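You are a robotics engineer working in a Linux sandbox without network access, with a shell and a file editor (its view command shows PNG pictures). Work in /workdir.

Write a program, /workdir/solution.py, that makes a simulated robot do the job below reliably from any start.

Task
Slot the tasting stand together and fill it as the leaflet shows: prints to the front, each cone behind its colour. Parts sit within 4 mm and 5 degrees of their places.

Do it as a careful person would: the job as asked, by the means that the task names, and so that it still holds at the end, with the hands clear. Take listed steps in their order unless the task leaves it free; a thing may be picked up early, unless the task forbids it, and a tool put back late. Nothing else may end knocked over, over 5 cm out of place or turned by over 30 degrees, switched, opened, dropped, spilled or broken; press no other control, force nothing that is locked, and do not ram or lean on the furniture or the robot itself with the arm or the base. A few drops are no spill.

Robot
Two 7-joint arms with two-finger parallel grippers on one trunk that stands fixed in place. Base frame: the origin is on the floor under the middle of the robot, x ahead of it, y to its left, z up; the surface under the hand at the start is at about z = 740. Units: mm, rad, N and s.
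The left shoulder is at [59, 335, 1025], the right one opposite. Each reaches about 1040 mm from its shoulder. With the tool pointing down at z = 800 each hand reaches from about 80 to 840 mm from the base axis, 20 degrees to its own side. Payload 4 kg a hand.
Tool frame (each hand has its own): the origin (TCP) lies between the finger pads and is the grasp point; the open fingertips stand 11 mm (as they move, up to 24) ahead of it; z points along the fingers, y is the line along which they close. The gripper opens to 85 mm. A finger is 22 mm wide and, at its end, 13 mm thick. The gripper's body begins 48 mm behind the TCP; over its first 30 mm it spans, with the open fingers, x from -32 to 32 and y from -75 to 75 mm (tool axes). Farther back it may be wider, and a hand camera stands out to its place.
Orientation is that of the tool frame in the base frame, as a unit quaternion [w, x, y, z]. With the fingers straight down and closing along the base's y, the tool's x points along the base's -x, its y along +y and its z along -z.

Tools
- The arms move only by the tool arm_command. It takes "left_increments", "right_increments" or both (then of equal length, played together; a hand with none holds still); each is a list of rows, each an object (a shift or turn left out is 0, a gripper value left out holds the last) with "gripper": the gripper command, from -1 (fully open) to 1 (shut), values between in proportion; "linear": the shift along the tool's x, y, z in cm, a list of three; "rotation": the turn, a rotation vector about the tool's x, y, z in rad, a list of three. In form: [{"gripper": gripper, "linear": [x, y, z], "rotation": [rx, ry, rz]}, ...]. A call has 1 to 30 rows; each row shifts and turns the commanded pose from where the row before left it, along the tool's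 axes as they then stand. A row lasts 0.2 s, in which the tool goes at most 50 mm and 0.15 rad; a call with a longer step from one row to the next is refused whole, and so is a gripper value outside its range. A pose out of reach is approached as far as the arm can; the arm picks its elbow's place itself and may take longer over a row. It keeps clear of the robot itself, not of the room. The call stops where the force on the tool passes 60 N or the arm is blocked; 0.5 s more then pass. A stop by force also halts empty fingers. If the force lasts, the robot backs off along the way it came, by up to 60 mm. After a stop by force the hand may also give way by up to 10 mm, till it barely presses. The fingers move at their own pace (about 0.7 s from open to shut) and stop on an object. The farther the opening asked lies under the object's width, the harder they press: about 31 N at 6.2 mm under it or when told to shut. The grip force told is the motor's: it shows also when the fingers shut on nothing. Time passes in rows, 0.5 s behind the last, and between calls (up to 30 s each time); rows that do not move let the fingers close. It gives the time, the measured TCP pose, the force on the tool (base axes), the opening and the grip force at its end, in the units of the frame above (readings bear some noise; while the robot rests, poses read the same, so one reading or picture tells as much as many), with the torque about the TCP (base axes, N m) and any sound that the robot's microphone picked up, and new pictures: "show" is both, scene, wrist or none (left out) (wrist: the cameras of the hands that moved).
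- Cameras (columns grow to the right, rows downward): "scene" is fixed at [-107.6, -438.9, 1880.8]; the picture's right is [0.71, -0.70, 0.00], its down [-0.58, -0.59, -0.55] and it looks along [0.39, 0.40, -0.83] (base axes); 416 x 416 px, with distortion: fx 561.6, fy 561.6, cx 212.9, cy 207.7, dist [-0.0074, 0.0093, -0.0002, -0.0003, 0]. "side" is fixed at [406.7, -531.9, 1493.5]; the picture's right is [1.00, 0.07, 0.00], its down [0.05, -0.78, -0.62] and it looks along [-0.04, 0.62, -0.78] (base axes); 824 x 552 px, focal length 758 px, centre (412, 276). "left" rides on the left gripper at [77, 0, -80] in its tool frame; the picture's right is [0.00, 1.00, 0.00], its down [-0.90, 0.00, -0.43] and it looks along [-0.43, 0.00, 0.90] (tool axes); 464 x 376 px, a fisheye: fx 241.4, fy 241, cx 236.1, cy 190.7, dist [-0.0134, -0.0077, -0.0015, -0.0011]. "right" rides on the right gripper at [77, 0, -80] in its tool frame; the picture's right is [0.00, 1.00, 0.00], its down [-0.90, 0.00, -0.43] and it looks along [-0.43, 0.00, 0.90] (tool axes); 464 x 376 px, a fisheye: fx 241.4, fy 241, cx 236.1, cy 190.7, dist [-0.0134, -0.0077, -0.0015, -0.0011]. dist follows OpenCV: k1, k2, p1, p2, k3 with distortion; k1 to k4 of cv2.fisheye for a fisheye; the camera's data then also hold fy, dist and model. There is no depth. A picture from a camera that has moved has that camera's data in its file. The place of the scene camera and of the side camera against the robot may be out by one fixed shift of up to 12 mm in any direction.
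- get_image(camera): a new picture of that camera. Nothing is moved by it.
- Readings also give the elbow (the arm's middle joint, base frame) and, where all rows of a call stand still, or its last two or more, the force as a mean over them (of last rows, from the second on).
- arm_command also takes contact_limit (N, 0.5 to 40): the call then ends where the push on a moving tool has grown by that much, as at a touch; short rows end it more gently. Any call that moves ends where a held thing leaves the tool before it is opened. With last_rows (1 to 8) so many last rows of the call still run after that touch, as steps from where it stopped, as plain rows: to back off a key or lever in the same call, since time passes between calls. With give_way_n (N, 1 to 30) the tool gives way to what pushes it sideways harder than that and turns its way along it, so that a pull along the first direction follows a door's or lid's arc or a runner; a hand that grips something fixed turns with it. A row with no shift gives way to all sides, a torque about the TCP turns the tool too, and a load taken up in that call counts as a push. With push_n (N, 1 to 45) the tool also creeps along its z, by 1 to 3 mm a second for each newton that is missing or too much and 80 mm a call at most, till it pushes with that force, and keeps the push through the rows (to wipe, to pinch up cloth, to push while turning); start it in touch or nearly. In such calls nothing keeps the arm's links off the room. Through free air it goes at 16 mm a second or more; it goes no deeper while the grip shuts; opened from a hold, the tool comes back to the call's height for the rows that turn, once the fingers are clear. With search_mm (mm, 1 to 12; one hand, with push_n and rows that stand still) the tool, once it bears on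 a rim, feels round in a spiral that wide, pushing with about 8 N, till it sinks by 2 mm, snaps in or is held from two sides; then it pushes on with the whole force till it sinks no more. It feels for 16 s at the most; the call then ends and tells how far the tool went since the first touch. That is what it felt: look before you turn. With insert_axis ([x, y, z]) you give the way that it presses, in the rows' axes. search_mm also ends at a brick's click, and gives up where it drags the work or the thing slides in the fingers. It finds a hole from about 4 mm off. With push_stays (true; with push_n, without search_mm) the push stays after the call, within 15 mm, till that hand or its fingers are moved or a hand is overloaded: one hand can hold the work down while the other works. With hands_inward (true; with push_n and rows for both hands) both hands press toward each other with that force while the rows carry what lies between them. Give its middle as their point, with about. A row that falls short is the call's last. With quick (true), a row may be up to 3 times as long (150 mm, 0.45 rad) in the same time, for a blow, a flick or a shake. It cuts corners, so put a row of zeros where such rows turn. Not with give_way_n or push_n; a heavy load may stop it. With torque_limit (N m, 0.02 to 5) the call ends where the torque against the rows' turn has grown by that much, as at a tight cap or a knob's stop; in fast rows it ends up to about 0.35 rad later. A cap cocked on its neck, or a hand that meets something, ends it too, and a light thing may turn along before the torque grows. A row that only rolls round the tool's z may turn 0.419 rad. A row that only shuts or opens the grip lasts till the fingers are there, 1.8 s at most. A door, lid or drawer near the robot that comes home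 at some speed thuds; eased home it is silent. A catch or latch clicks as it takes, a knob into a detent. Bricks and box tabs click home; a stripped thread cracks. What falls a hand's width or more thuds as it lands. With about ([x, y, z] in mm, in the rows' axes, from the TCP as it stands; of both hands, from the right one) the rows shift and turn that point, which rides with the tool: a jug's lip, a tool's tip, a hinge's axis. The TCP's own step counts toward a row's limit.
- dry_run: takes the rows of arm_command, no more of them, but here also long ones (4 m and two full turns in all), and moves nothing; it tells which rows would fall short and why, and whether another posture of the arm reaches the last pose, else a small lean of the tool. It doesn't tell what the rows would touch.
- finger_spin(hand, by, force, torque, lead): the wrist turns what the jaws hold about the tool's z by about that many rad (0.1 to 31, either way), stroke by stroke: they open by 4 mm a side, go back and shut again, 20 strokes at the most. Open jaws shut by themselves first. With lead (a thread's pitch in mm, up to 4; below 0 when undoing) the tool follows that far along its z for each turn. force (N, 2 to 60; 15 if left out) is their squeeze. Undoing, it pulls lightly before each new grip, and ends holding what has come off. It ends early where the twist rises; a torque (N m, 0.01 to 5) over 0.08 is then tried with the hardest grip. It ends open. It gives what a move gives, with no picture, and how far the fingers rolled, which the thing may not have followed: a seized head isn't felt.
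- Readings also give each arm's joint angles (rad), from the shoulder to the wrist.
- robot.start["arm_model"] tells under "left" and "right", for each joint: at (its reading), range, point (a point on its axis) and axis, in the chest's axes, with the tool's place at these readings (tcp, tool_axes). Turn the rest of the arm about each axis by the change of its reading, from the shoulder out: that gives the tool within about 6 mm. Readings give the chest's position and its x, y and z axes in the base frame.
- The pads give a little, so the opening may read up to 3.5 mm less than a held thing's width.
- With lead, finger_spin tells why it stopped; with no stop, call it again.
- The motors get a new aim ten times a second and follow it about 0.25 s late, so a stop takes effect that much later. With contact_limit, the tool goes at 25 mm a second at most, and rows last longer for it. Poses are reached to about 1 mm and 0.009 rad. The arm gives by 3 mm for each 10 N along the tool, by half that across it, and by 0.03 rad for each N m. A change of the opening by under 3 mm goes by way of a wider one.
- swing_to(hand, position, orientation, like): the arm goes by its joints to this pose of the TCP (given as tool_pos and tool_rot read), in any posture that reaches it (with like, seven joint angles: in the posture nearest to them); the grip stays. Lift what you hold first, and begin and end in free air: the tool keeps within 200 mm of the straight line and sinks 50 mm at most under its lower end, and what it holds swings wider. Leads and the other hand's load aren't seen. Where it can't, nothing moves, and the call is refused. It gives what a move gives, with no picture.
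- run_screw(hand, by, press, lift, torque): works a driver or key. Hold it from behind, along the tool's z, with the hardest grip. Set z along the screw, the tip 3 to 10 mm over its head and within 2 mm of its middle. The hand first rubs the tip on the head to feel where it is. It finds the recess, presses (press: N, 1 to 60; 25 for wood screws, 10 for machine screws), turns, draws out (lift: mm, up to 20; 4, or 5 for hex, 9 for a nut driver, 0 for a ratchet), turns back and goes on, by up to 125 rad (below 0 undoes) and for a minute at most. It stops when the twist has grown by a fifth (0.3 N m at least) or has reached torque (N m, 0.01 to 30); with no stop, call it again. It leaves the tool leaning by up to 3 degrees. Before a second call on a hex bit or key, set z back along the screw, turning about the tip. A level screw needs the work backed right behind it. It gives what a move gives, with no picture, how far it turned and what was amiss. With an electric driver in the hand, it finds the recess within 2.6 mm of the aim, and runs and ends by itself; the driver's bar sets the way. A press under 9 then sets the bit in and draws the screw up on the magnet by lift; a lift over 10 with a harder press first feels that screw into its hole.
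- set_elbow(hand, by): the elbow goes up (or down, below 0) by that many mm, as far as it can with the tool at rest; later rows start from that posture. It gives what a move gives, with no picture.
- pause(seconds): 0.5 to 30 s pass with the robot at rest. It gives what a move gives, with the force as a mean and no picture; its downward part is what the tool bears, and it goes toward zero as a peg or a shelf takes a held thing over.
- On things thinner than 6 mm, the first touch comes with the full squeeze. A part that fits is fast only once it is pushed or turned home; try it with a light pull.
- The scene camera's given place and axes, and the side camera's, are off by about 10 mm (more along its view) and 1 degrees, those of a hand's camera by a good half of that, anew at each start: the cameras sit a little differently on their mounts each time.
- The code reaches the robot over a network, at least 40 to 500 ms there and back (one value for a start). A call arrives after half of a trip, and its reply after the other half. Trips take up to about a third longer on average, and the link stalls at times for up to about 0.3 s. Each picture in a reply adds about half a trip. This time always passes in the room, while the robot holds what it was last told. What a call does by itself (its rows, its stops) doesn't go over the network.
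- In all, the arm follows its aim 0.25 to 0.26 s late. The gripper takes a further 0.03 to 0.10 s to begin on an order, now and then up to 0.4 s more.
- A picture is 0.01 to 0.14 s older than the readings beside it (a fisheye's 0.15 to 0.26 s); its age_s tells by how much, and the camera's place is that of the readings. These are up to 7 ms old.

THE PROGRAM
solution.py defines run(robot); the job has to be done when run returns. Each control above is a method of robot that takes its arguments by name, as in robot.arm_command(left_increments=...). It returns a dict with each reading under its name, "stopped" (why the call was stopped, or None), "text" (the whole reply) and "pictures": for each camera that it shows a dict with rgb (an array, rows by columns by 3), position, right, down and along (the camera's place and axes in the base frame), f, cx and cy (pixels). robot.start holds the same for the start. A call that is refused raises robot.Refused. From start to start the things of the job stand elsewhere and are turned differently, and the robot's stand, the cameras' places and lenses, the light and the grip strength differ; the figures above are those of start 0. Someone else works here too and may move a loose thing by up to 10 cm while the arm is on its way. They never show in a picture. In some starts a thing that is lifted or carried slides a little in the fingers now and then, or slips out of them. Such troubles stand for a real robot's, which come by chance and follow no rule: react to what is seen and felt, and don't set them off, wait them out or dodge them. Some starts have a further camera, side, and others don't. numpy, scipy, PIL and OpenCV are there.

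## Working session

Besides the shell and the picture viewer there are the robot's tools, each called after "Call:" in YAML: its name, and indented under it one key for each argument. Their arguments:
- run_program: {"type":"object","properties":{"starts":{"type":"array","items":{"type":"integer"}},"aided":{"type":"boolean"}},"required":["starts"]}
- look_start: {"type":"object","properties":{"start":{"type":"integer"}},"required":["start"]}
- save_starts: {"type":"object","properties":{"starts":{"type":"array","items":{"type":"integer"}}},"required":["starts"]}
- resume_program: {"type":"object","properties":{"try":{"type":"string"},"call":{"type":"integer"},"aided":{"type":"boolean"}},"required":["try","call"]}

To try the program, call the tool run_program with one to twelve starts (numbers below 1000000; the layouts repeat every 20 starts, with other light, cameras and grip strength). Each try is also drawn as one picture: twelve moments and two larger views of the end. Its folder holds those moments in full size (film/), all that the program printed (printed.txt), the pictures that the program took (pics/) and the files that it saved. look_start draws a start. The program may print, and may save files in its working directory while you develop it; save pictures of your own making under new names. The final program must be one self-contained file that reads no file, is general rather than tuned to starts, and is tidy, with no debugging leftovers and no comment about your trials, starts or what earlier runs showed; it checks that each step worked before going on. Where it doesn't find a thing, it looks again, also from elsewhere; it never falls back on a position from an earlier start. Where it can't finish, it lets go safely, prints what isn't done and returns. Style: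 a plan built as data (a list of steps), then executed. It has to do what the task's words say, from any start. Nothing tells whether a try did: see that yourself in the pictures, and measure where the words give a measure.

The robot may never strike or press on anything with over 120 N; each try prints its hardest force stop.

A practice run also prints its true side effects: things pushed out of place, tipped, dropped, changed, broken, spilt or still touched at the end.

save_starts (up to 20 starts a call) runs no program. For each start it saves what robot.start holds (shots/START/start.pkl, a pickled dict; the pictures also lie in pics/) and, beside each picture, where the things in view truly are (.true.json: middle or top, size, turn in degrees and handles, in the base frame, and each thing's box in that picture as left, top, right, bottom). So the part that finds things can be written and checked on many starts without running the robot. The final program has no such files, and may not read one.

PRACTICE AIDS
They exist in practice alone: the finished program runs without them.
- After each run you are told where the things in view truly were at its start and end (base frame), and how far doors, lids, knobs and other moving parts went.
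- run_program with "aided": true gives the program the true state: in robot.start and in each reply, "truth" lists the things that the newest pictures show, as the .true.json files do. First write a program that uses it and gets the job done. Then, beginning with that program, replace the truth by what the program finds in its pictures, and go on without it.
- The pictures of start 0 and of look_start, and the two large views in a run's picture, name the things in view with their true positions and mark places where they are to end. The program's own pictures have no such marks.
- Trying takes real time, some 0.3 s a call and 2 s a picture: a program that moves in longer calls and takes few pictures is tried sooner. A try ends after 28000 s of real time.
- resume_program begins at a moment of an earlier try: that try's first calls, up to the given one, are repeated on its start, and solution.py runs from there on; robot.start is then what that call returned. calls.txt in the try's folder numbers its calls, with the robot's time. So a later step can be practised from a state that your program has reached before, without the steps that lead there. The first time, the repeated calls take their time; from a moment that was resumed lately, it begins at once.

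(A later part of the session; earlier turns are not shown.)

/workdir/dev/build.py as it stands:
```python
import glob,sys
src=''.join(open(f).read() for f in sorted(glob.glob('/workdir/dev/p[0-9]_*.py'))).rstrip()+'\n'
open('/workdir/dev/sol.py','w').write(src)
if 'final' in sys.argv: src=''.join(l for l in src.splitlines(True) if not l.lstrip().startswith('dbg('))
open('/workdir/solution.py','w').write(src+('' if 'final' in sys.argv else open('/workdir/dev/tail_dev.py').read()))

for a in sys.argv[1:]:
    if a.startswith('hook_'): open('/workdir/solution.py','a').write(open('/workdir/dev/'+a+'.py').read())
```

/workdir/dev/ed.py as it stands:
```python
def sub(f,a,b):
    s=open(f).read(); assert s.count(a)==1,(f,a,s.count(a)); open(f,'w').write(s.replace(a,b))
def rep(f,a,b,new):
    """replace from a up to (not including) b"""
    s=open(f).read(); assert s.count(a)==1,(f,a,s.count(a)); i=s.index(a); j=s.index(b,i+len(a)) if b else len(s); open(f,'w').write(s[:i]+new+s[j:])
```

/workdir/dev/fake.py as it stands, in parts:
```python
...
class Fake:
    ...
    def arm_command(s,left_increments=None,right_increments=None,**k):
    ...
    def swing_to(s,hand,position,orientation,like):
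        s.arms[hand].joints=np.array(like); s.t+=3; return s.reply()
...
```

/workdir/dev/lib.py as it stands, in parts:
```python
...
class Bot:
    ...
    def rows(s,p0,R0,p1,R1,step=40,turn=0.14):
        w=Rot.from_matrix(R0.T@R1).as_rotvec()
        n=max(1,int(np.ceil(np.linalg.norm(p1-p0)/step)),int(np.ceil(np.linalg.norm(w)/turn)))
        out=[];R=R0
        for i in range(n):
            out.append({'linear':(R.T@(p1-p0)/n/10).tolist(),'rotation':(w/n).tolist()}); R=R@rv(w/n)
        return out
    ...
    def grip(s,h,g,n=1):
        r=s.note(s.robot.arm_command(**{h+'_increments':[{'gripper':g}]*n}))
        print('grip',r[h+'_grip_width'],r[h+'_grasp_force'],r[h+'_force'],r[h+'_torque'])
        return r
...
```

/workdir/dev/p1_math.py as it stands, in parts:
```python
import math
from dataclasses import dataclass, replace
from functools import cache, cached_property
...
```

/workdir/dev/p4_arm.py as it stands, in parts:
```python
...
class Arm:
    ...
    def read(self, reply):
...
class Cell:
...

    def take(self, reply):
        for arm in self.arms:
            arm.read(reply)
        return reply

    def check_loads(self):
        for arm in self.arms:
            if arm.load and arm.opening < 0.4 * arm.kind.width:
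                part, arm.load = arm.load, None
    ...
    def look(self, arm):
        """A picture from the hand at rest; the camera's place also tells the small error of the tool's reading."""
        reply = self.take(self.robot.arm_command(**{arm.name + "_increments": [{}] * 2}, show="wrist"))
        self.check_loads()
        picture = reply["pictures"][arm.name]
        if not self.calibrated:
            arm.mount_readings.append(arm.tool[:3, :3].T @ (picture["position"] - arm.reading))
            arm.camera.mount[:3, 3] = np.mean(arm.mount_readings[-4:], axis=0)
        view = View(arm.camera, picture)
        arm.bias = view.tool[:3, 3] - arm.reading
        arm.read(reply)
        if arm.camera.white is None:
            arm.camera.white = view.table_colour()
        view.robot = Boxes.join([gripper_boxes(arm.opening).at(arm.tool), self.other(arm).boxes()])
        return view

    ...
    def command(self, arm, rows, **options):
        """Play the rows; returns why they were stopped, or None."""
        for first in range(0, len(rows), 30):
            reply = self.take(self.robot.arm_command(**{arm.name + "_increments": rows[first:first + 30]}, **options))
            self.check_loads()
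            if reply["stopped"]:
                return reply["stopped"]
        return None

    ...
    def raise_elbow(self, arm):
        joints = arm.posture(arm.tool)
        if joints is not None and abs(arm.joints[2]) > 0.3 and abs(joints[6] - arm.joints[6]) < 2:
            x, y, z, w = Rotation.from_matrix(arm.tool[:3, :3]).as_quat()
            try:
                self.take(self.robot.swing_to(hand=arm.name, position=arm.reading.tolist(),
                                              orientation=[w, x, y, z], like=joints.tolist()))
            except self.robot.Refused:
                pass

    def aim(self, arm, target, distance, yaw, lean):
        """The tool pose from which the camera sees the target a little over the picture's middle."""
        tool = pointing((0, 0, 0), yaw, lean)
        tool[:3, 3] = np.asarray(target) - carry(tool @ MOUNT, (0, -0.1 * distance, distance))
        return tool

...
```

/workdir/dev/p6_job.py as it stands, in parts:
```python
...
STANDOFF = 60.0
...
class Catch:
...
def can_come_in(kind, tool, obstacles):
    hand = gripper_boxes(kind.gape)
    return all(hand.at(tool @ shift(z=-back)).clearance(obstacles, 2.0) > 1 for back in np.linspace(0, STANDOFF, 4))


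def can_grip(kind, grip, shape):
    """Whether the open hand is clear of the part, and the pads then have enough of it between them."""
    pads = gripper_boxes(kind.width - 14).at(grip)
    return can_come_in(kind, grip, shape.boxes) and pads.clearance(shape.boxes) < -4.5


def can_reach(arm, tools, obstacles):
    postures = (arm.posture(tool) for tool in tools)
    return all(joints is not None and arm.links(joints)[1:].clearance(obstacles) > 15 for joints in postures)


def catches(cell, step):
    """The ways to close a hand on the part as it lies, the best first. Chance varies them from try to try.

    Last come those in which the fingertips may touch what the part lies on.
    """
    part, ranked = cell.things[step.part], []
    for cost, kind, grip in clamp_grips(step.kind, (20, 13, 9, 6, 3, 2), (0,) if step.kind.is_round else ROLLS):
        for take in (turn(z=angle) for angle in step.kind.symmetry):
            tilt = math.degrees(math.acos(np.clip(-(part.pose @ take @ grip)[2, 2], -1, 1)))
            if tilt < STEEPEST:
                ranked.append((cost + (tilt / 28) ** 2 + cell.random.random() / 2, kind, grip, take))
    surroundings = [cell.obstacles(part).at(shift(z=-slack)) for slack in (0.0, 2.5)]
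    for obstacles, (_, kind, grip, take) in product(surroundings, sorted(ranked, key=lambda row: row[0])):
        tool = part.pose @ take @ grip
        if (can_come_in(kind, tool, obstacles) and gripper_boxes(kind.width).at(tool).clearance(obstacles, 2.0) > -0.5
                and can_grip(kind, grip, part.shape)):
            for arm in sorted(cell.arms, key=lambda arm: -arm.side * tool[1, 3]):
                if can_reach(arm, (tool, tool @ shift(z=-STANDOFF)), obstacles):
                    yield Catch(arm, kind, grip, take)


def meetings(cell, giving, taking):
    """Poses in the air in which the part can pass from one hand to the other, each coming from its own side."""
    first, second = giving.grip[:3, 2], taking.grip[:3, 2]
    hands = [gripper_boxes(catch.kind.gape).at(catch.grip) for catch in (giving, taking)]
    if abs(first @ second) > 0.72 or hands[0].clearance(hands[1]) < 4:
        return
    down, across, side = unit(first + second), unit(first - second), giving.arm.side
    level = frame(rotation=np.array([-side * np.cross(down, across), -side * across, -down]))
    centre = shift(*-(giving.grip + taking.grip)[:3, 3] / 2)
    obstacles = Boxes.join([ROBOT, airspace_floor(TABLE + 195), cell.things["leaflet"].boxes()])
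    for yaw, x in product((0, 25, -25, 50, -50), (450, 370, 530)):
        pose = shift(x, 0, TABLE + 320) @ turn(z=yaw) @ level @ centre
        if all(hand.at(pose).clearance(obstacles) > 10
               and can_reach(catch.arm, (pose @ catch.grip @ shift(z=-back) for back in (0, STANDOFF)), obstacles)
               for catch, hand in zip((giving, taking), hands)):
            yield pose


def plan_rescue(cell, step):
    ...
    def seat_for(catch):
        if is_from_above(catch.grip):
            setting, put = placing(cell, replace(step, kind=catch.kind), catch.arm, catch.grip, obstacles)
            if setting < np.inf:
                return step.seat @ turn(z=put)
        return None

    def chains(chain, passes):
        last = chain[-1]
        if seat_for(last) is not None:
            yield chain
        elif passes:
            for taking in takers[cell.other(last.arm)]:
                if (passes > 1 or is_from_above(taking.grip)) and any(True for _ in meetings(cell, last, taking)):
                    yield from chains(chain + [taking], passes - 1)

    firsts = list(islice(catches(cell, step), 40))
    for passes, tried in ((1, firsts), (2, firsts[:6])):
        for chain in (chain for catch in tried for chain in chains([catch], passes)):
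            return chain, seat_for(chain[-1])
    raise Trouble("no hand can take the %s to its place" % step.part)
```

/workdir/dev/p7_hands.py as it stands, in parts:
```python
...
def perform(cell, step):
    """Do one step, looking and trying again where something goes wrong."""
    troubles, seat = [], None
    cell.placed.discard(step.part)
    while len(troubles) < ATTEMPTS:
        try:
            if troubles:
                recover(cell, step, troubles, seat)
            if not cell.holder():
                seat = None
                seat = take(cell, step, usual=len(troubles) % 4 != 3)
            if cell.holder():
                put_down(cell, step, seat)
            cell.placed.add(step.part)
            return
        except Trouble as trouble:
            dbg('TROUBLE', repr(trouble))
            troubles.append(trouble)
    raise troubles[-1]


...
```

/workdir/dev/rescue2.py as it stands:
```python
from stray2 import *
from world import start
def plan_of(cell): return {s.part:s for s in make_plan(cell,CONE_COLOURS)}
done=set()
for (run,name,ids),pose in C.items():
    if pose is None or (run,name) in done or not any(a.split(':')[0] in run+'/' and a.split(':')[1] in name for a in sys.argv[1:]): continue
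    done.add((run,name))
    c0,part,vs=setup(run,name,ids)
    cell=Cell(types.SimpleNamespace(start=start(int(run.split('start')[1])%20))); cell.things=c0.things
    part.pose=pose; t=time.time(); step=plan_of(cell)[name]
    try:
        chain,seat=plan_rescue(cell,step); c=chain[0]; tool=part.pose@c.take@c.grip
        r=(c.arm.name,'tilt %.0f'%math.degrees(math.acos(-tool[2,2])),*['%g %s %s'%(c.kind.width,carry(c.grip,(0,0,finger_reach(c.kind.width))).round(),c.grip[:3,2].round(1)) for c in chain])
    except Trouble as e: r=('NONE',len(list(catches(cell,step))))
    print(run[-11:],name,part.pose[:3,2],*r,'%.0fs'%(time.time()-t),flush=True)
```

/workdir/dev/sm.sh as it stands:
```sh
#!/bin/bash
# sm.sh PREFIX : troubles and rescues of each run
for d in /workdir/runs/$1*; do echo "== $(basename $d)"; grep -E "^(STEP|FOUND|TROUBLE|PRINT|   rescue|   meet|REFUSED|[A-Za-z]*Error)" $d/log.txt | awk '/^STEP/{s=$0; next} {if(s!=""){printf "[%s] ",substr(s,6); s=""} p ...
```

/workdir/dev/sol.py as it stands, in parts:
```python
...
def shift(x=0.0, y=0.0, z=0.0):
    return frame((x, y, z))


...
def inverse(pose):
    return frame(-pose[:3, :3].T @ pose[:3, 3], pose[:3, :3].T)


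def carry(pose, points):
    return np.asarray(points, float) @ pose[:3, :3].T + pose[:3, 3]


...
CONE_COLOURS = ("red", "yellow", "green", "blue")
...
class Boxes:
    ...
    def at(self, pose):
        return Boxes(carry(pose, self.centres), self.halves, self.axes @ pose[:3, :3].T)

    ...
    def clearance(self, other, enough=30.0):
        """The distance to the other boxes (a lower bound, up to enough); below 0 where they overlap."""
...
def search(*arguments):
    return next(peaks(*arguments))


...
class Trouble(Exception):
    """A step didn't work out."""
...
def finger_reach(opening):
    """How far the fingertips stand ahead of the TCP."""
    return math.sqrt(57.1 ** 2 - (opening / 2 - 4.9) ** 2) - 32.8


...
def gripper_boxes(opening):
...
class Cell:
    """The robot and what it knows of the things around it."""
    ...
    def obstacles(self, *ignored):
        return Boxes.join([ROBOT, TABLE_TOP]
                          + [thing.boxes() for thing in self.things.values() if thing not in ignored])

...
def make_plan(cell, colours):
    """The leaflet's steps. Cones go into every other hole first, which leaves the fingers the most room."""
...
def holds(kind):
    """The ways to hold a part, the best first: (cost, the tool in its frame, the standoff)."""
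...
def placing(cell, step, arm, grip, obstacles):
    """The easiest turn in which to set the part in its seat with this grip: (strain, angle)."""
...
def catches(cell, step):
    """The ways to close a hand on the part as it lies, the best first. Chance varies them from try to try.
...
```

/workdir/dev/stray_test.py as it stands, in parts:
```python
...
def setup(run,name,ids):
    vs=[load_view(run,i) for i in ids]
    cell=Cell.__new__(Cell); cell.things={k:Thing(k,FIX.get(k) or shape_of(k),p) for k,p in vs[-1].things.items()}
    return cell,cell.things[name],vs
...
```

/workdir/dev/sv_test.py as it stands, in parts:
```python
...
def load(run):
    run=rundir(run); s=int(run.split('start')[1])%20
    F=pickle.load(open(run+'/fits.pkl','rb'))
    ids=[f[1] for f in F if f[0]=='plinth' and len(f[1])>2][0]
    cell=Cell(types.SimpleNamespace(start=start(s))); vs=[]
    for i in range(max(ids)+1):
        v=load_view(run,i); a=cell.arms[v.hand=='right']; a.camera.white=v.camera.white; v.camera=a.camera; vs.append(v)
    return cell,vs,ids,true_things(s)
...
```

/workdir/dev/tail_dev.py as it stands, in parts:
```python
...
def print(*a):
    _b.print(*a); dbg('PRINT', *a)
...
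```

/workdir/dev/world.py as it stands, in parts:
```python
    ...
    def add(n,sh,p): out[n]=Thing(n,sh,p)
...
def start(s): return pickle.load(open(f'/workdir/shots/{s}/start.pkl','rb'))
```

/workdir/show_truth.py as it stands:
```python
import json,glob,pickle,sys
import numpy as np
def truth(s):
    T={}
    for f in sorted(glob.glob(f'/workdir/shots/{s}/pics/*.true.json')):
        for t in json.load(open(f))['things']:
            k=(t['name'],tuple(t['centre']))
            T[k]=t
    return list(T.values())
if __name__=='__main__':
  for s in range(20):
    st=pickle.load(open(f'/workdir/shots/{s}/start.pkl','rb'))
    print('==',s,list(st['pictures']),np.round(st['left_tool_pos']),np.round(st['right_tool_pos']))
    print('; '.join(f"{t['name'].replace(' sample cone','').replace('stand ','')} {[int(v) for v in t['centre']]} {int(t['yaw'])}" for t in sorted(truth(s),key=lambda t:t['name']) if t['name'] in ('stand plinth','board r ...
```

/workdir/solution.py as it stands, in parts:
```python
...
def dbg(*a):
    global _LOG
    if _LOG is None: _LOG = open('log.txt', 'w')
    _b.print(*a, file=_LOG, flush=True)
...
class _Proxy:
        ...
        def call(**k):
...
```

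```bash
cd /workdir/dev; export OMP_NUM_THREADS=1; cat > why3.py <<'EOF'
from stray2 import *
from world import start
for (run,name,ids),pose in C.items():
    if pose is None or not (run.endswith(sys.argv[1]) and sys.argv[2] in name): continue
    c0,part,vs=setup(run,name,ids)
    cell=Cell(types.SimpleNamespace(start=start(int(run.split('start')[1])%20))); cell.things=c0.things
    part.pose=pose; step={s.part:s for s in make_plan(cell,CONE_COLOURS)}[name]
    P=inverse(cell.things['plinth'].pose)
    print({k:((P@t.pose)[:3,3].round(),round(t.pose[2,2],2)) for k,t in cell.things.items() if 'cone' in k or 'pot' in k})
    obs=cell.obstacles(part)
    print([[round(placing(cell,step,a,g,obs)[0],1) for _,g,_ in holds(step.kind)] for a in cell.arms])
    for c in islice(catches(cell,step),0,40,6): print(c.arm.name,c.kind.width,carry(c.grip,(0,0,finger_reach(c.kind.width))),c.grip[:3,2])
    break
EOF
python3 why3.py 018_start18 blue; python3 why3.py 018_start0 pot
```

```text
{'cone shelf': (array([270., 202.,  16.]), np.float64(0.99)), 'red cone': (array([-235.,   12.,   15.]), np.float64(1.0)), 'yellow cone': (array([-247.,  163.,   15.]), np.float64(1.0)), 'green cone': (array([-229.,  -63.,   15.]), np.float64(1.0)), 'blue cone': (array([-82.,  51.,  27.]), np.float64(0.2)), 'toothpick pot': (array([-29., 217.,   1.]), np.float64(1.0))}
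[[0.0, 0.0, 0.0, 0.0, 0.0, 0.0, 0.0, 0.0, 0.0, 0.0, 0.0, 0.0, 0.0, 0.0, 0.0, 0.0, 0.0, 0.0, 0.0, 0.0], [np.float64(0.2), np.float64(0.2), np.float64(0.2), np.float64(0.2), np.float64(0.2), np.float64(0.2), np.float64(0.2), np.float64(0.2), np.float64(0.2), np.float64(0.2), np.float64(0.2), np.float64(0.2), np.float64(0.2), np.float64(0.2), np.float64(0.2), np.float64(0.2), np.float64(0.2), np.float64(0.2), np.float64(0.1), np.float64(0.1)]]
left 46.0 [19.32  0.   90.82] [ 0.97  0.   -0.26]
left 46.0 [12.56 -0.   92.64] [ 0.97 -0.   -0.26]
left 46.0 [12.56  0.   92.64] [ 0.97  0.   -0.26]
left 46.0 [-12.56   0.    92.64] [-0.97  0.   -0.26]
left 46.0 [-13.   0.  96.] [-1.  0.  0.]
left 46.0 [13.  0. 96.] [1. 0. 0.]
left 46.0 [-13.   0.  96.] [-1.  0.  0.]
{'cone shelf': (array([    3.,  -403., -1740.]), np.float64(1.0)), 'red cone': (array([208.,  54.,  16.]), np.float64(1.0)), 'yellow cone': (array([231., -95.,  16.]), np.float64(1.0)), 'green cone': (array([58., 36., 28.]), np.float64(0.19)), 'blue cone': (array([220., -20.,  16.]), np.float64(1.0)), 'toothpick pot': (array([ -6., 129.,   2.]), np.float64(1.0))}
[[0.3, 0.0, 1.6, 1.6, 0.0, 0.0, inf, inf, np.float64(0.3), 0.2], [0.3, 0.0, 1.6, 1.6, np.float64(0.0), 0.0, inf, inf, np.float64(1.6), 0.2]]
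right 28.0 [ 0.  0. 13.] [ 0.  0. -1.]
left 28.0 [ 0.  0. 13.] [ 0.  0. -1.]
right 28.0 [-0.  0. 13.] [-0.  0. -1.]
right 28.0 [-0.  0. 13.] [-0.  0. -1.]
left 28.0 [ 5.18  0.   13.68] [ 0.26  0.   -0.97]
right 28.0 [-0.  0. 13.] [-0.  0. -1.]
right 28.0 [ 5.18  0.   13.68] [ 0.26  0.   -0.97]
```

```bash
cd /workdir/dev; export OMP_NUM_THREADS=1; cat > /tmp/e5.py <<'EOF'
import sys; sys.path.insert(0,'/workdir/dev')
from ed import *
f='/workdir/dev/p6_job.py'
rep(f,'''    surroundings = [cell.obstacles(part)''','def meetings','''    surroundings, offered = [cell.obstacles(part).at(shift(z=-slack)) for slack in (0.0, 2.5)], set()
    for obstacles, (_, kind, grip, take) in product(surroundings, sorted(ranked, key=lambda row: row[0])):
        tool = part.pose @ take @ grip
        arms = [arm for arm in cell.arms if (id(grip), arm) not in offered]
        if (arms and can_come_in(kind, tool, obstacles) and can_grip(kind, grip, part.shape)
                and gripper_boxes(kind.width).at(tool).clearance(obstacles, 2.0) > -0.5):
            for arm in sorted(arms, key=lambda arm: -arm.side * tool[1, 3]):
                if can_reach(arm, (tool, tool @ shift(z=-STANDOFF)), obstacles):
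                    offered.add((id(grip), arm))
                    yield Catch(arm, kind, grip, take)


''')
rep(f,'''    firsts = list(islice(catches''','''    raise Trouble("no hand can take''','''    for passes, count in ((1, 300), (2, 12)):
        for catch in islice(catches(cell, step), count):
            for chain in chains([catch], passes):
                return chain, seat_for(chain[-1])
''')
EOF
python3 /tmp/e5.py; python3 build.py; python3 rescue2.py 019_start4:rail 018:cone 01:pot 019_start7:side | sed -E 's/  +/ /g; s/\[ /[/g; s/\.( |\])/\1/g'
```

```text
/019_start4 label rail [-0.95 -0.04 0.32] left tilt 6 50 [124 -8 23] [0 -1 -0.2] 6 [0 0 21] [0 0 -1] 6s
/019_start7 rear side board [0.05 -0 1 ] left tilt 12 24 [0 2 94] [0 0.3 -1 ] 2s
/019_start1 toothpick pot [-0.04 0.01 1 ] right tilt 17 28 [-3 0 20] [-0.3 0 -1 ] 1s
/018_start0 green cone [0.22 0.96 0.19] left tilt 49 46 [-6 0 85] [-0.5 0 -0.9] 2s
/018_start0 toothpick pot [-0.06 -0.03 1 ] right tilt 4 28 [0 0 20] [0 0 -1] 2s
/018_start1 cone shelf [0.01 -0 1 ] left tilt 1 52 [0 0 -10] [0 0 -1] 3s
/018_start1 blue cone [0.01 -0.01 1 ] right tilt 1 46 [0 0 76] [0 0 -1] 1s
018_start18 cone shelf [0.02 -0.01 1 ] right tilt 1 52 [0 0 -6] [0 0 -1] 4s
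018_start18 blue cone [0.1 0.98 0.2 ] left tilt 12 31 [9 0 55] [1 0 0] 46 [0 0 74] [0 0 -1] 5s
018_start18 toothpick pot [-0.19 -0.98 0.01] left tilt 3 28 [-9 0 7] [-1 0 0] 28 [0 0 24] [0 0 -1] 2s
/018_start2 cone shelf [-0.07 0.11 0.99] right tilt 8 52 [0 0 -10] [0 0 -1] 4s
/018_start2 yellow cone [0.12 0.98 0.18] right tilt 50 46 [-6 0 85] [-0.5 0 -0.9] 3s
/018_start3 cone shelf [-0 0.09 1 ] left tilt 5 52 [0 0 -10] [0 0 -1] 4s
/018_start3 green cone [0.84 -0.51 0.2 ] right tilt 19 31 [3 0 55] [1 0 0] 46 [-7 0 75] [-0.3 0 -1 ] 3s
```

```bash
cd /workdir/dev; export OMP_NUM_THREADS=1; cat > /tmp/e6.py <<'EOF'
import sys; sys.path.insert(0,'/workdir/dev')
from ed import *
f='/workdir/dev/p4_arm.py'
sub(f,'''    def take(self, reply):
        for arm in self.arms:
            arm.read(reply)
        return reply

    def check_loads(self):
        for arm in self.arms:
''','''    def call(self, control, **arguments):
        """Use one of the robot's controls, take in its readings and see that what was held still is."""
        try:
            reply = getattr(self.robot, control)(**arguments)
        except self.robot.Refused as refusal:
            raise Trouble("a move was refused (%s)" % refusal) from refusal
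        for arm in self.arms:
            arm.read(reply)
        self.check_loads()
        return reply

    def check_loads(self):
        for arm in self.arms:
''')
sub(f,'''        reply = self.take(self.robot.arm_command(**{arm.name + "_increments": [{}] * 2}, show="wrist"))
        self.check_loads()
''','''        reply = self.call("arm_command", **{arm.name + "_increments": [{}] * 2}, show="wrist")
''')
sub(f,'''            reply = self.take(self.robot.arm_command(**{arm.name + "_increments": rows[first:first + 30]}, **options))
            self.check_loads()
''','''            reply = self.call("arm_command", **{arm.name + "_increments": rows[first:first + 30]}, **options)
''')
rep(f,'''        if joints is not None and abs(arm.joints[2]) > 0.3''','    def aim(','''        if joints is not None and abs(arm.joints[2]) > 0.3 and abs(joints[6] - arm.joints[6]) < 2 and not arm.load:
            x, y, z, w = Rotation.from_matrix(arm.tool[:3, :3]).as_quat()
            with suppress(self.robot.Refused):
                arm.read(self.robot.swing_to(hand=arm.name, position=arm.reading.tolist(),
                                             orientation=[w, x, y, z], like=joints.tolist()))

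''')
sub(f,' and not arm.load:\n            x, y',':\n            x, y')
sub('/workdir/dev/p1_math.py','from dataclasses','from contextlib import suppress\nfrom dataclasses')
f='/workdir/dev/p7_hands.py'
sub(f,'''    except Trouble as trouble:
        print("Stopped: %s." % trouble)
''','''    except Exception as trouble:
        dbg(_tb.format_exc())
        print("Stopped: %s." % trouble)
''')
EOF
python3 /tmp/e6.py; grep -n "\.take(" p[0-9]*.py; python3 build.py hook_drop hook_some hook_cfg; python3 -c "import ast;ast.parse(open('/workdir/solution.py').read())"; awk 'length>120 && !/dbg\(/{print FILENAME": "FNR": "length}' p[0-9]*.py
```

```text
p5_survey.py:160:    places, weights = np.take(holes, order), np.array([evidence(support) + 1 for support in supports])
```

Call:
run_program:
  starts: [2,3,4,5,7,9]

```text
start 2: the program ran to its end; ended at 1723 s after 550 calls; force stops 0; side effects: none; picture: runs/020_start2/film.png
truly, at the start (base frame, mm): stand plinth middle [403.0, -38.0, 752.0], turned -88.0 degrees; side board middle [416.0, 313.0, 795.0], turned -101.0 degrees; side board middle [458.0, 305.0, 795.0], turned -101.0 degrees; label rail middle [375.0, 320.0, 771.0], turned -101.0 degrees; sign board middle [499.0, 297.0, 813.0], turned -101.0 degrees; cone shelf middle [256.0, 296.0, 757.0], turned -89.0 degrees; red sample cone middle [439.0, -255.0, 806.0], turned -94.0 degrees; yellow sample cone middle [288.0, -244.0, 806.0], turned -94.0 degrees; green sample cone middle [515.0, -261.0, 806.0], turned -94.0 degrees; blue sample cone middle [364.0, -250.0, 806.0], turned -94.0 degrees; toothpick pot middle [274.0, -112.0, 769.0], turned 26.0 degrees; leaflet middle [679.0, -125.0, 873.0], turned -86.0 degrees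; cone carrier middle [402.0, -253.0, 782.0], turned -94.0 degrees; board rest middle [437.0, 309.0, 752.0], turned -101.0 degrees; shelf rest middle [256.0, 296.0, 747.0], turned -89.0 degrees; cover knob middle [506.0, 500.0, 753.0], turned 90.0 degrees
truly, at the end (base frame, mm): stand plinth middle [403.0, -38.0, 752.0], turned -88.0 degrees; side board middle [425.0, -153.0, 798.0], turned -178.0 degrees; side board middle [417.0, 77.0, 798.0], turned -178.0 degrees; label rail middle [371.0, -40.0, 824.0], turned -88.0 degrees; sign board middle [471.0, -36.0, 866.0], turned -88.0 degrees; cone shelf middle [421.0, -38.0, 842.0], turned -88.0 degrees; red sample cone middle [418.0, 41.0, 826.0], turned -88.0 degrees; yellow sample cone middle [421.0, -11.0, 826.0], turned 31.0 degrees; green sample cone middle [422.0, -65.0, 826.0], turned -88.0 degrees; blue sample cone middle [424.0, -117.0, 825.0], turned -35.0 degrees; toothpick pot middle [340.0, -111.0, 777.0], turned 123.0 degrees; press arm middle [466.0, -595.0, 827.0], turned -90.0 degrees; pink snack pot middle [280.0, 610.0, 765.0], turned -88.0 degrees; cloth cover middle [466.0, -610.0, 798.0], turned -90.0 degrees; red snack pot middle [280.0, 723.0, 765.0], turned -87.0 degrees; teal snack pot middle [393.0, 610.0, 765.0], turned -94.0 degrees
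The stand is built and filled.

start 3: the program ran to its end; ended at 845 s after 221 calls; force stops 0; side effects: none; picture: runs/020_start3/film.png
truly, at the start (base frame, mm): stand plinth middle [580.0, -62.0, 752.0], turned -86.0 degrees; side board middle [571.0, 259.0, 795.0], turned -83.0 degrees; side board middle [612.0, 265.0, 795.0], turned -83.0 degrees; label rail middle [529.0, 254.0, 771.0], turned -83.0 degrees; sign board middle [654.0, 270.0, 813.0], turned -83.0 degrees; cone shelf middle [429.0, 227.0, 757.0], turned -87.0 degrees; red sample cone middle [596.0, -308.0, 806.0], turned -98.0 degrees; yellow sample cone middle [446.0, -288.0, 806.0], turned -98.0 degrees; green sample cone middle [672.0, -318.0, 806.0], turned -98.0 degrees; blue sample cone middle [521.0, -298.0, 806.0], turned -98.0 degrees; toothpick pot middle [391.0, -54.0, 769.0], turned -167.0 degrees; cone carrier middle [559.0, -303.0, 782.0], turned -98.0 degrees; shelf rest middle [429.0, 227.0, 747.0], turned -87.0 degrees; board rest middle [592.0, 262.0, 752.0], turned -83.0 degrees; leaflet middle [835.0, -142.0, 873.0], turned -92.0 degrees; burnt heating bar middle [436.0, -495.0, 756.0], turned -90.0 degrees
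truly, at the end (base frame, mm): stand plinth middle [579.0, -63.0, 752.0], turned -86.0 degrees; side board middle [605.0, -176.0, 798.0], turned -176.0 degrees; side board middle [590.0, 53.0, 798.0], turned 4.0 degrees; label rail middle [488.0, 249.0, 747.0], turned -82.0 degrees; sign board middle [652.0, 270.0, 813.0], turned -83.0 degrees; cone shelf middle [417.0, 223.0, 757.0], turned -72.0 degrees; red sample cone middle [596.0, -308.0, 806.0], turned -98.0 degrees; yellow sample cone middle [446.0, -288.0, 806.0], turned -98.0 degrees; green sample cone middle [672.0, -318.0, 806.0], turned -98.0 degrees; blue sample cone middle [521.0, -298.0, 806.0], turned -98.0 degrees; toothpick pot middle [391.0, -54.0, 769.0], turned -167.0 degrees; red snack pot middle [430.0, 673.0, 765.0], turned -87.0 degrees; pink snack pot middle [430.0, 560.0, 765.0], turned -88.0 degrees; blue snack pot middle [430.0, 784.0, 765.0], turned -94.0 degrees; burnt heating bar middle [436.0, -495.0, 756.0], turned -90.0 degrees; red scrap tray middle [439.0, -775.0, 751.0], turned -90.0 degrees
Stopped: no hand can take the label rail to its place.
Not in place: label rail, cone shelf, sign board, red cone, green cone, yellow cone, blue cone, toothpick pot.

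start 4: the program ran to its end; ended at 1444 s after 480 calls; force stops 0; side effects: none; picture: runs/020_start4/film.png
truly, at the start (base frame, mm): stand plinth middle [502.0, -74.0, 752.0], turned -98.0 degrees; side board middle [482.0, 262.0, 795.0], turned -92.0 degrees; side board middle [524.0, 261.0, 795.0], turned -92.0 degrees; label rail middle [440.0, 263.0, 771.0], turned -92.0 degrees; sign board middle [566.0, 259.0, 813.0], turned -92.0 degrees; cone shelf middle [321.0, 263.0, 757.0], turned -81.0 degrees; red sample cone middle [467.0, -315.0, 806.0], turned -93.0 degrees; yellow sample cone middle [316.0, -308.0, 806.0], turned -93.0 degrees; green sample cone middle [543.0, -318.0, 806.0], turned -93.0 degrees; blue sample cone middle [392.0, -312.0, 806.0], turned -93.0 degrees; toothpick pot middle [323.0, -132.0, 769.0], turned 104.0 degrees; board rest middle [503.0, 261.0, 752.0], turned -92.0 degrees; cone carrier middle [430.0, -313.0, 782.0], turned -93.0 degrees; shelf rest middle [321.0, 263.0, 747.0], turned -81.0 degrees; cover knob middle [556.0, 450.0, 753.0], turned 90.0 degrees; leaflet middle [742.0, -43.0, 873.0], turned -88.0 degrees
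truly, at the end (base frame, mm): stand plinth middle [502.0, -75.0, 752.0], turned -98.0 degrees; side board middle [505.0, -191.0, 798.0], turned 172.0 degrees; side board middle [536.0, 37.0, 798.0], turned -8.0 degrees; label rail middle [471.0, -71.0, 824.0], turned -98.0 degrees; sign board middle [570.0, -84.0, 866.0], turned -98.0 degrees; cone shelf middle [521.0, -77.0, 842.0], turned -98.0 degrees; red sample cone middle [531.0, 3.0, 826.0], turned -68.0 degrees; yellow sample cone middle [525.0, -51.0, 826.0], turned 37.0 degrees; green sample cone middle [517.0, -102.0, 825.0], turned -45.0 degrees; blue sample cone middle [511.0, -156.0, 826.0], turned 7.0 degrees; toothpick pot middle [427.0, -135.0, 777.0], turned -103.0 degrees; red snack pot middle [330.0, 673.0, 765.0], turned -87.0 degrees; pink snack pot middle [330.0, 560.0, 765.0], turned -88.0 degrees; press arm middle [516.0, -645.0, 827.0], turned -90.0 degrees; blue snack pot middle [330.0, 784.0, 765.0], turned -94.0 degrees; burnt heating bar middle [336.0, -495.0, 756.0], turned -90.0 degrees
The stand is built and filled.

start 5: the program ran to its end; ended at 1747 s after 543 calls; force stops 0; side effects: none; picture: runs/020_start5/film.png
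truly, at the start (base frame, mm): stand plinth middle [580.0, -11.0, 752.0], turned -88.0 degrees; side board middle [516.0, 288.0, 795.0], turned -82.0 degrees; side board middle [557.0, 294.0, 795.0], turned -82.0 degrees; label rail middle [474.0, 282.0, 771.0], turned -82.0 degrees; sign board middle [599.0, 299.0, 813.0], turned -82.0 degrees; cone shelf middle [370.0, 212.0, 757.0], turned -101.0 degrees; red sample cone middle [568.0, -278.0, 806.0], turned -96.0 degrees; yellow sample cone middle [417.0, -263.0, 806.0], turned -96.0 degrees; green sample cone middle [644.0, -285.0, 806.0], turned -96.0 degrees; blue sample cone middle [492.0, -271.0, 806.0], turned -96.0 degrees; toothpick pot middle [432.0, -51.0, 769.0], turned 36.0 degrees; board rest middle [537.0, 291.0, 752.0], turned -82.0 degrees; shelf rest middle [370.0, 212.0, 747.0], turned -101.0 degrees; cone carrier middle [530.0, -274.0, 782.0], turned -96.0 degrees; seed jar middle [421.0, 500.0, 763.0], turned -90.0 degrees; jar lid middle [521.0, 500.0, 746.0], turned 90.0 degrees
truly, at the end (base frame, mm): stand plinth middle [580.0, -11.0, 752.0], turned -88.0 degrees; side board middle [604.0, -125.0, 798.0], turned -178.0 degrees; side board middle [593.0, 105.0, 798.0], turned -178.0 degrees; label rail middle [549.0, -13.0, 824.0], turned -87.0 degrees; sign board middle [648.0, -8.0, 866.0], turned -87.0 degrees; cone shelf middle [599.0, -10.0, 842.0], turned -87.0 degrees; red sample cone middle [595.0, 71.0, 826.0], turned -72.0 degrees; yellow sample cone middle [597.0, 19.0, 826.0], turned -137.0 degrees; green sample cone middle [600.0, -36.0, 826.0], turned -88.0 degrees; blue sample cone middle [602.0, -89.0, 826.0], turned -102.0 degrees; toothpick pot middle [517.0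, -85.0, 777.0], turned 74.0 degrees; pink snack pot middle [380.0, 610.0, 765.0], turned -88.0 degrees; red snack pot middle [380.0, 722.0, 765.0], turned -87.0 degrees; red scrap tray middle [389.0, -725.0, 751.0], turned -90.0 degrees; seed jar middle [421.0, 500.0, 763.0], turned -90.0 degrees; press arm middle [566.0, -595.0, 827.0], turned -90.0 degrees
The stand is built and filled.

start 7: the program ran to its end; ended at 727 s after 161 calls; force stops 0; side effects: none; picture: runs/020_start7/film.png
truly, at the start (base frame, mm): stand plinth middle [516.0, 12.0, 752.0], turned -92.0 degrees; side board middle [503.0, 362.0, 795.0], turned -98.0 degrees; side board middle [545.0, 356.0, 795.0], turned -98.0 degrees; label rail middle [462.0, 368.0, 771.0], turned -98.0 degrees; sign board middle [586.0, 350.0, 813.0], turned -98.0 degrees; cone shelf middle [315.0, 297.0, 757.0], turned -99.0 degrees; red sample cone middle [460.0, -223.0, 806.0], turned -85.0 degrees; yellow sample cone middle [309.0, -236.0, 806.0], turned -85.0 degrees; green sample cone middle [536.0, -216.0, 806.0], turned -85.0 degrees; blue sample cone middle [385.0, -230.0, 806.0], turned -85.0 degrees; toothpick pot middle [307.0, -3.0, 769.0], turned -169.0 degrees; cone carrier middle [423.0, -226.0, 782.0], turned -85.0 degrees; board rest middle [524.0, 359.0, 752.0], turned -98.0 degrees; shelf rest middle [315.0, 297.0, 747.0], turned -99.0 degrees; leaflet middle [738.0, 4.0, 873.0], turned -92.0 degrees; burnt heating bar middle [336.0, -395.0, 756.0], turned -90.0 degrees
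truly, at the end (base frame, mm): stand plinth middle [516.0, 12.0, 752.0], turned -92.0 degrees; side board middle [531.0, -104.0, 798.0], turned -2.0 degrees; side board middle [562.0, 355.0, 805.0], turned -98.0 degrees; label rail middle [461.0, 368.0, 771.0], turned -98.0 degrees; sign board middle [590.0, 349.0, 813.0], turned -98.0 degrees; cone shelf middle [315.0, 297.0, 757.0], turned -99.0 degrees; red sample cone middle [460.0, -223.0, 806.0], turned -85.0 degrees; yellow sample cone middle [309.0, -236.0, 806.0], turned -85.0 degrees; green sample cone middle [536.0, -216.0, 806.0], turned -85.0 degrees; blue sample cone middle [385.0, -230.0, 806.0], turned -85.0 degrees; toothpick pot middle [307.0, -3.0, 769.0], turned -169.0 degrees; pink snack pot middle [330.0, 660.0, 765.0], turned -88.0 degrees; seed jar middle [371.0, 550.0, 763.0], turned -90.0 degrees; red scrap tray middle [339.0, -675.0, 751.0], turned -90.0 degrees; press arm middle [516.0, -545.0, 827.0], turned -90.0 degrees; red snack pot middle [330.0, 773.0, 765.0], turned -87.0 degrees
Stopped: no hand can take the rear side board to its place.
Not in place: rear side board, label rail, cone shelf, sign board, red cone, green cone, yellow cone, blue cone, toothpick pot.

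start 9: the program ran to its end; ended at 1436 s after 493 calls; force stops 0; side effects: none; picture: runs/020_start9/film.png
truly, at the start (base frame, mm): stand plinth middle [477.0, 5.0, 752.0], turned -15.0 degrees; side board middle [506.0, 279.0, 795.0], turned -80.0 degrees; side board middle [547.0, 286.0, 795.0], turned -80.0 degrees; label rail middle [465.0, 271.0, 771.0], turned -80.0 degrees; sign board middle [589.0, 293.0, 813.0], turned -80.0 degrees; cone shelf middle [314.0, 298.0, 757.0], turned -83.0 degrees; red sample cone middle [464.0, -211.0, 806.0], turned -98.0 degrees; yellow sample cone middle [313.0, -191.0, 806.0], turned -98.0 degrees; green sample cone middle [539.0, -221.0, 806.0], turned -98.0 degrees; blue sample cone middle [389.0, -201.0, 806.0], turned -98.0 degrees; toothpick pot middle [432.0, -358.0, 769.0], turned 11.0 degrees; cone carrier middle [426.0, -206.0, 782.0], turned -98.0 degrees; board rest middle [527.0, 282.0, 752.0], turned -80.0 degrees; leaflet middle [747.0, 13.0, 873.0], turned -89.0 degrees; shelf rest middle [314.0, 298.0, 747.0], turned -83.0 degrees; burnt heating bar middle [336.0, -445.0, 756.0], turned -90.0 degrees
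truly, at the end (base frame, mm): stand plinth middle [477.0, 4.0, 752.0], turned -15.0 degrees; side board middle [593.0, -7.0, 798.0], turned -105.0 degrees; side board middle [371.0, 52.0, 798.0], turned -105.0 degrees; label rail middle [469.0, -26.0, 824.0], turned -15.0 degrees; sign board middle [495.0, 71.0, 866.0], turned -15.0 degrees; cone shelf middle [482.0, 23.0, 842.0], turned -15.0 degrees; red sample cone middle [405.0, 43.0, 826.0], turned -19.0 degrees; yellow sample cone middle [456.0, 29.0, 825.0], turned -38.0 degrees; green sample cone middle [507.0, 16.0, 826.0], turned -16.0 degrees; blue sample cone middle [559.0, 2.0, 826.0], turned -31.0 degrees; toothpick pot middle [528.0, -76.0, 777.0], turned 177.0 degrees; pink snack pot middle [330.0, 610.0, 765.0], turned -88.0 degrees; red snack pot middle [330.0, 723.0, 765.0], turned -87.0 degrees; press arm middle [516.0, -595.0, 827.0], turned -90.0 degrees; red scrap tray middle [339.0, -725.0, 751.0], turned -90.0 degrees; teal snack pot middle [443.0, 610.0, 765.0], turned -94.0 degrees
The stand is built and filled.
```

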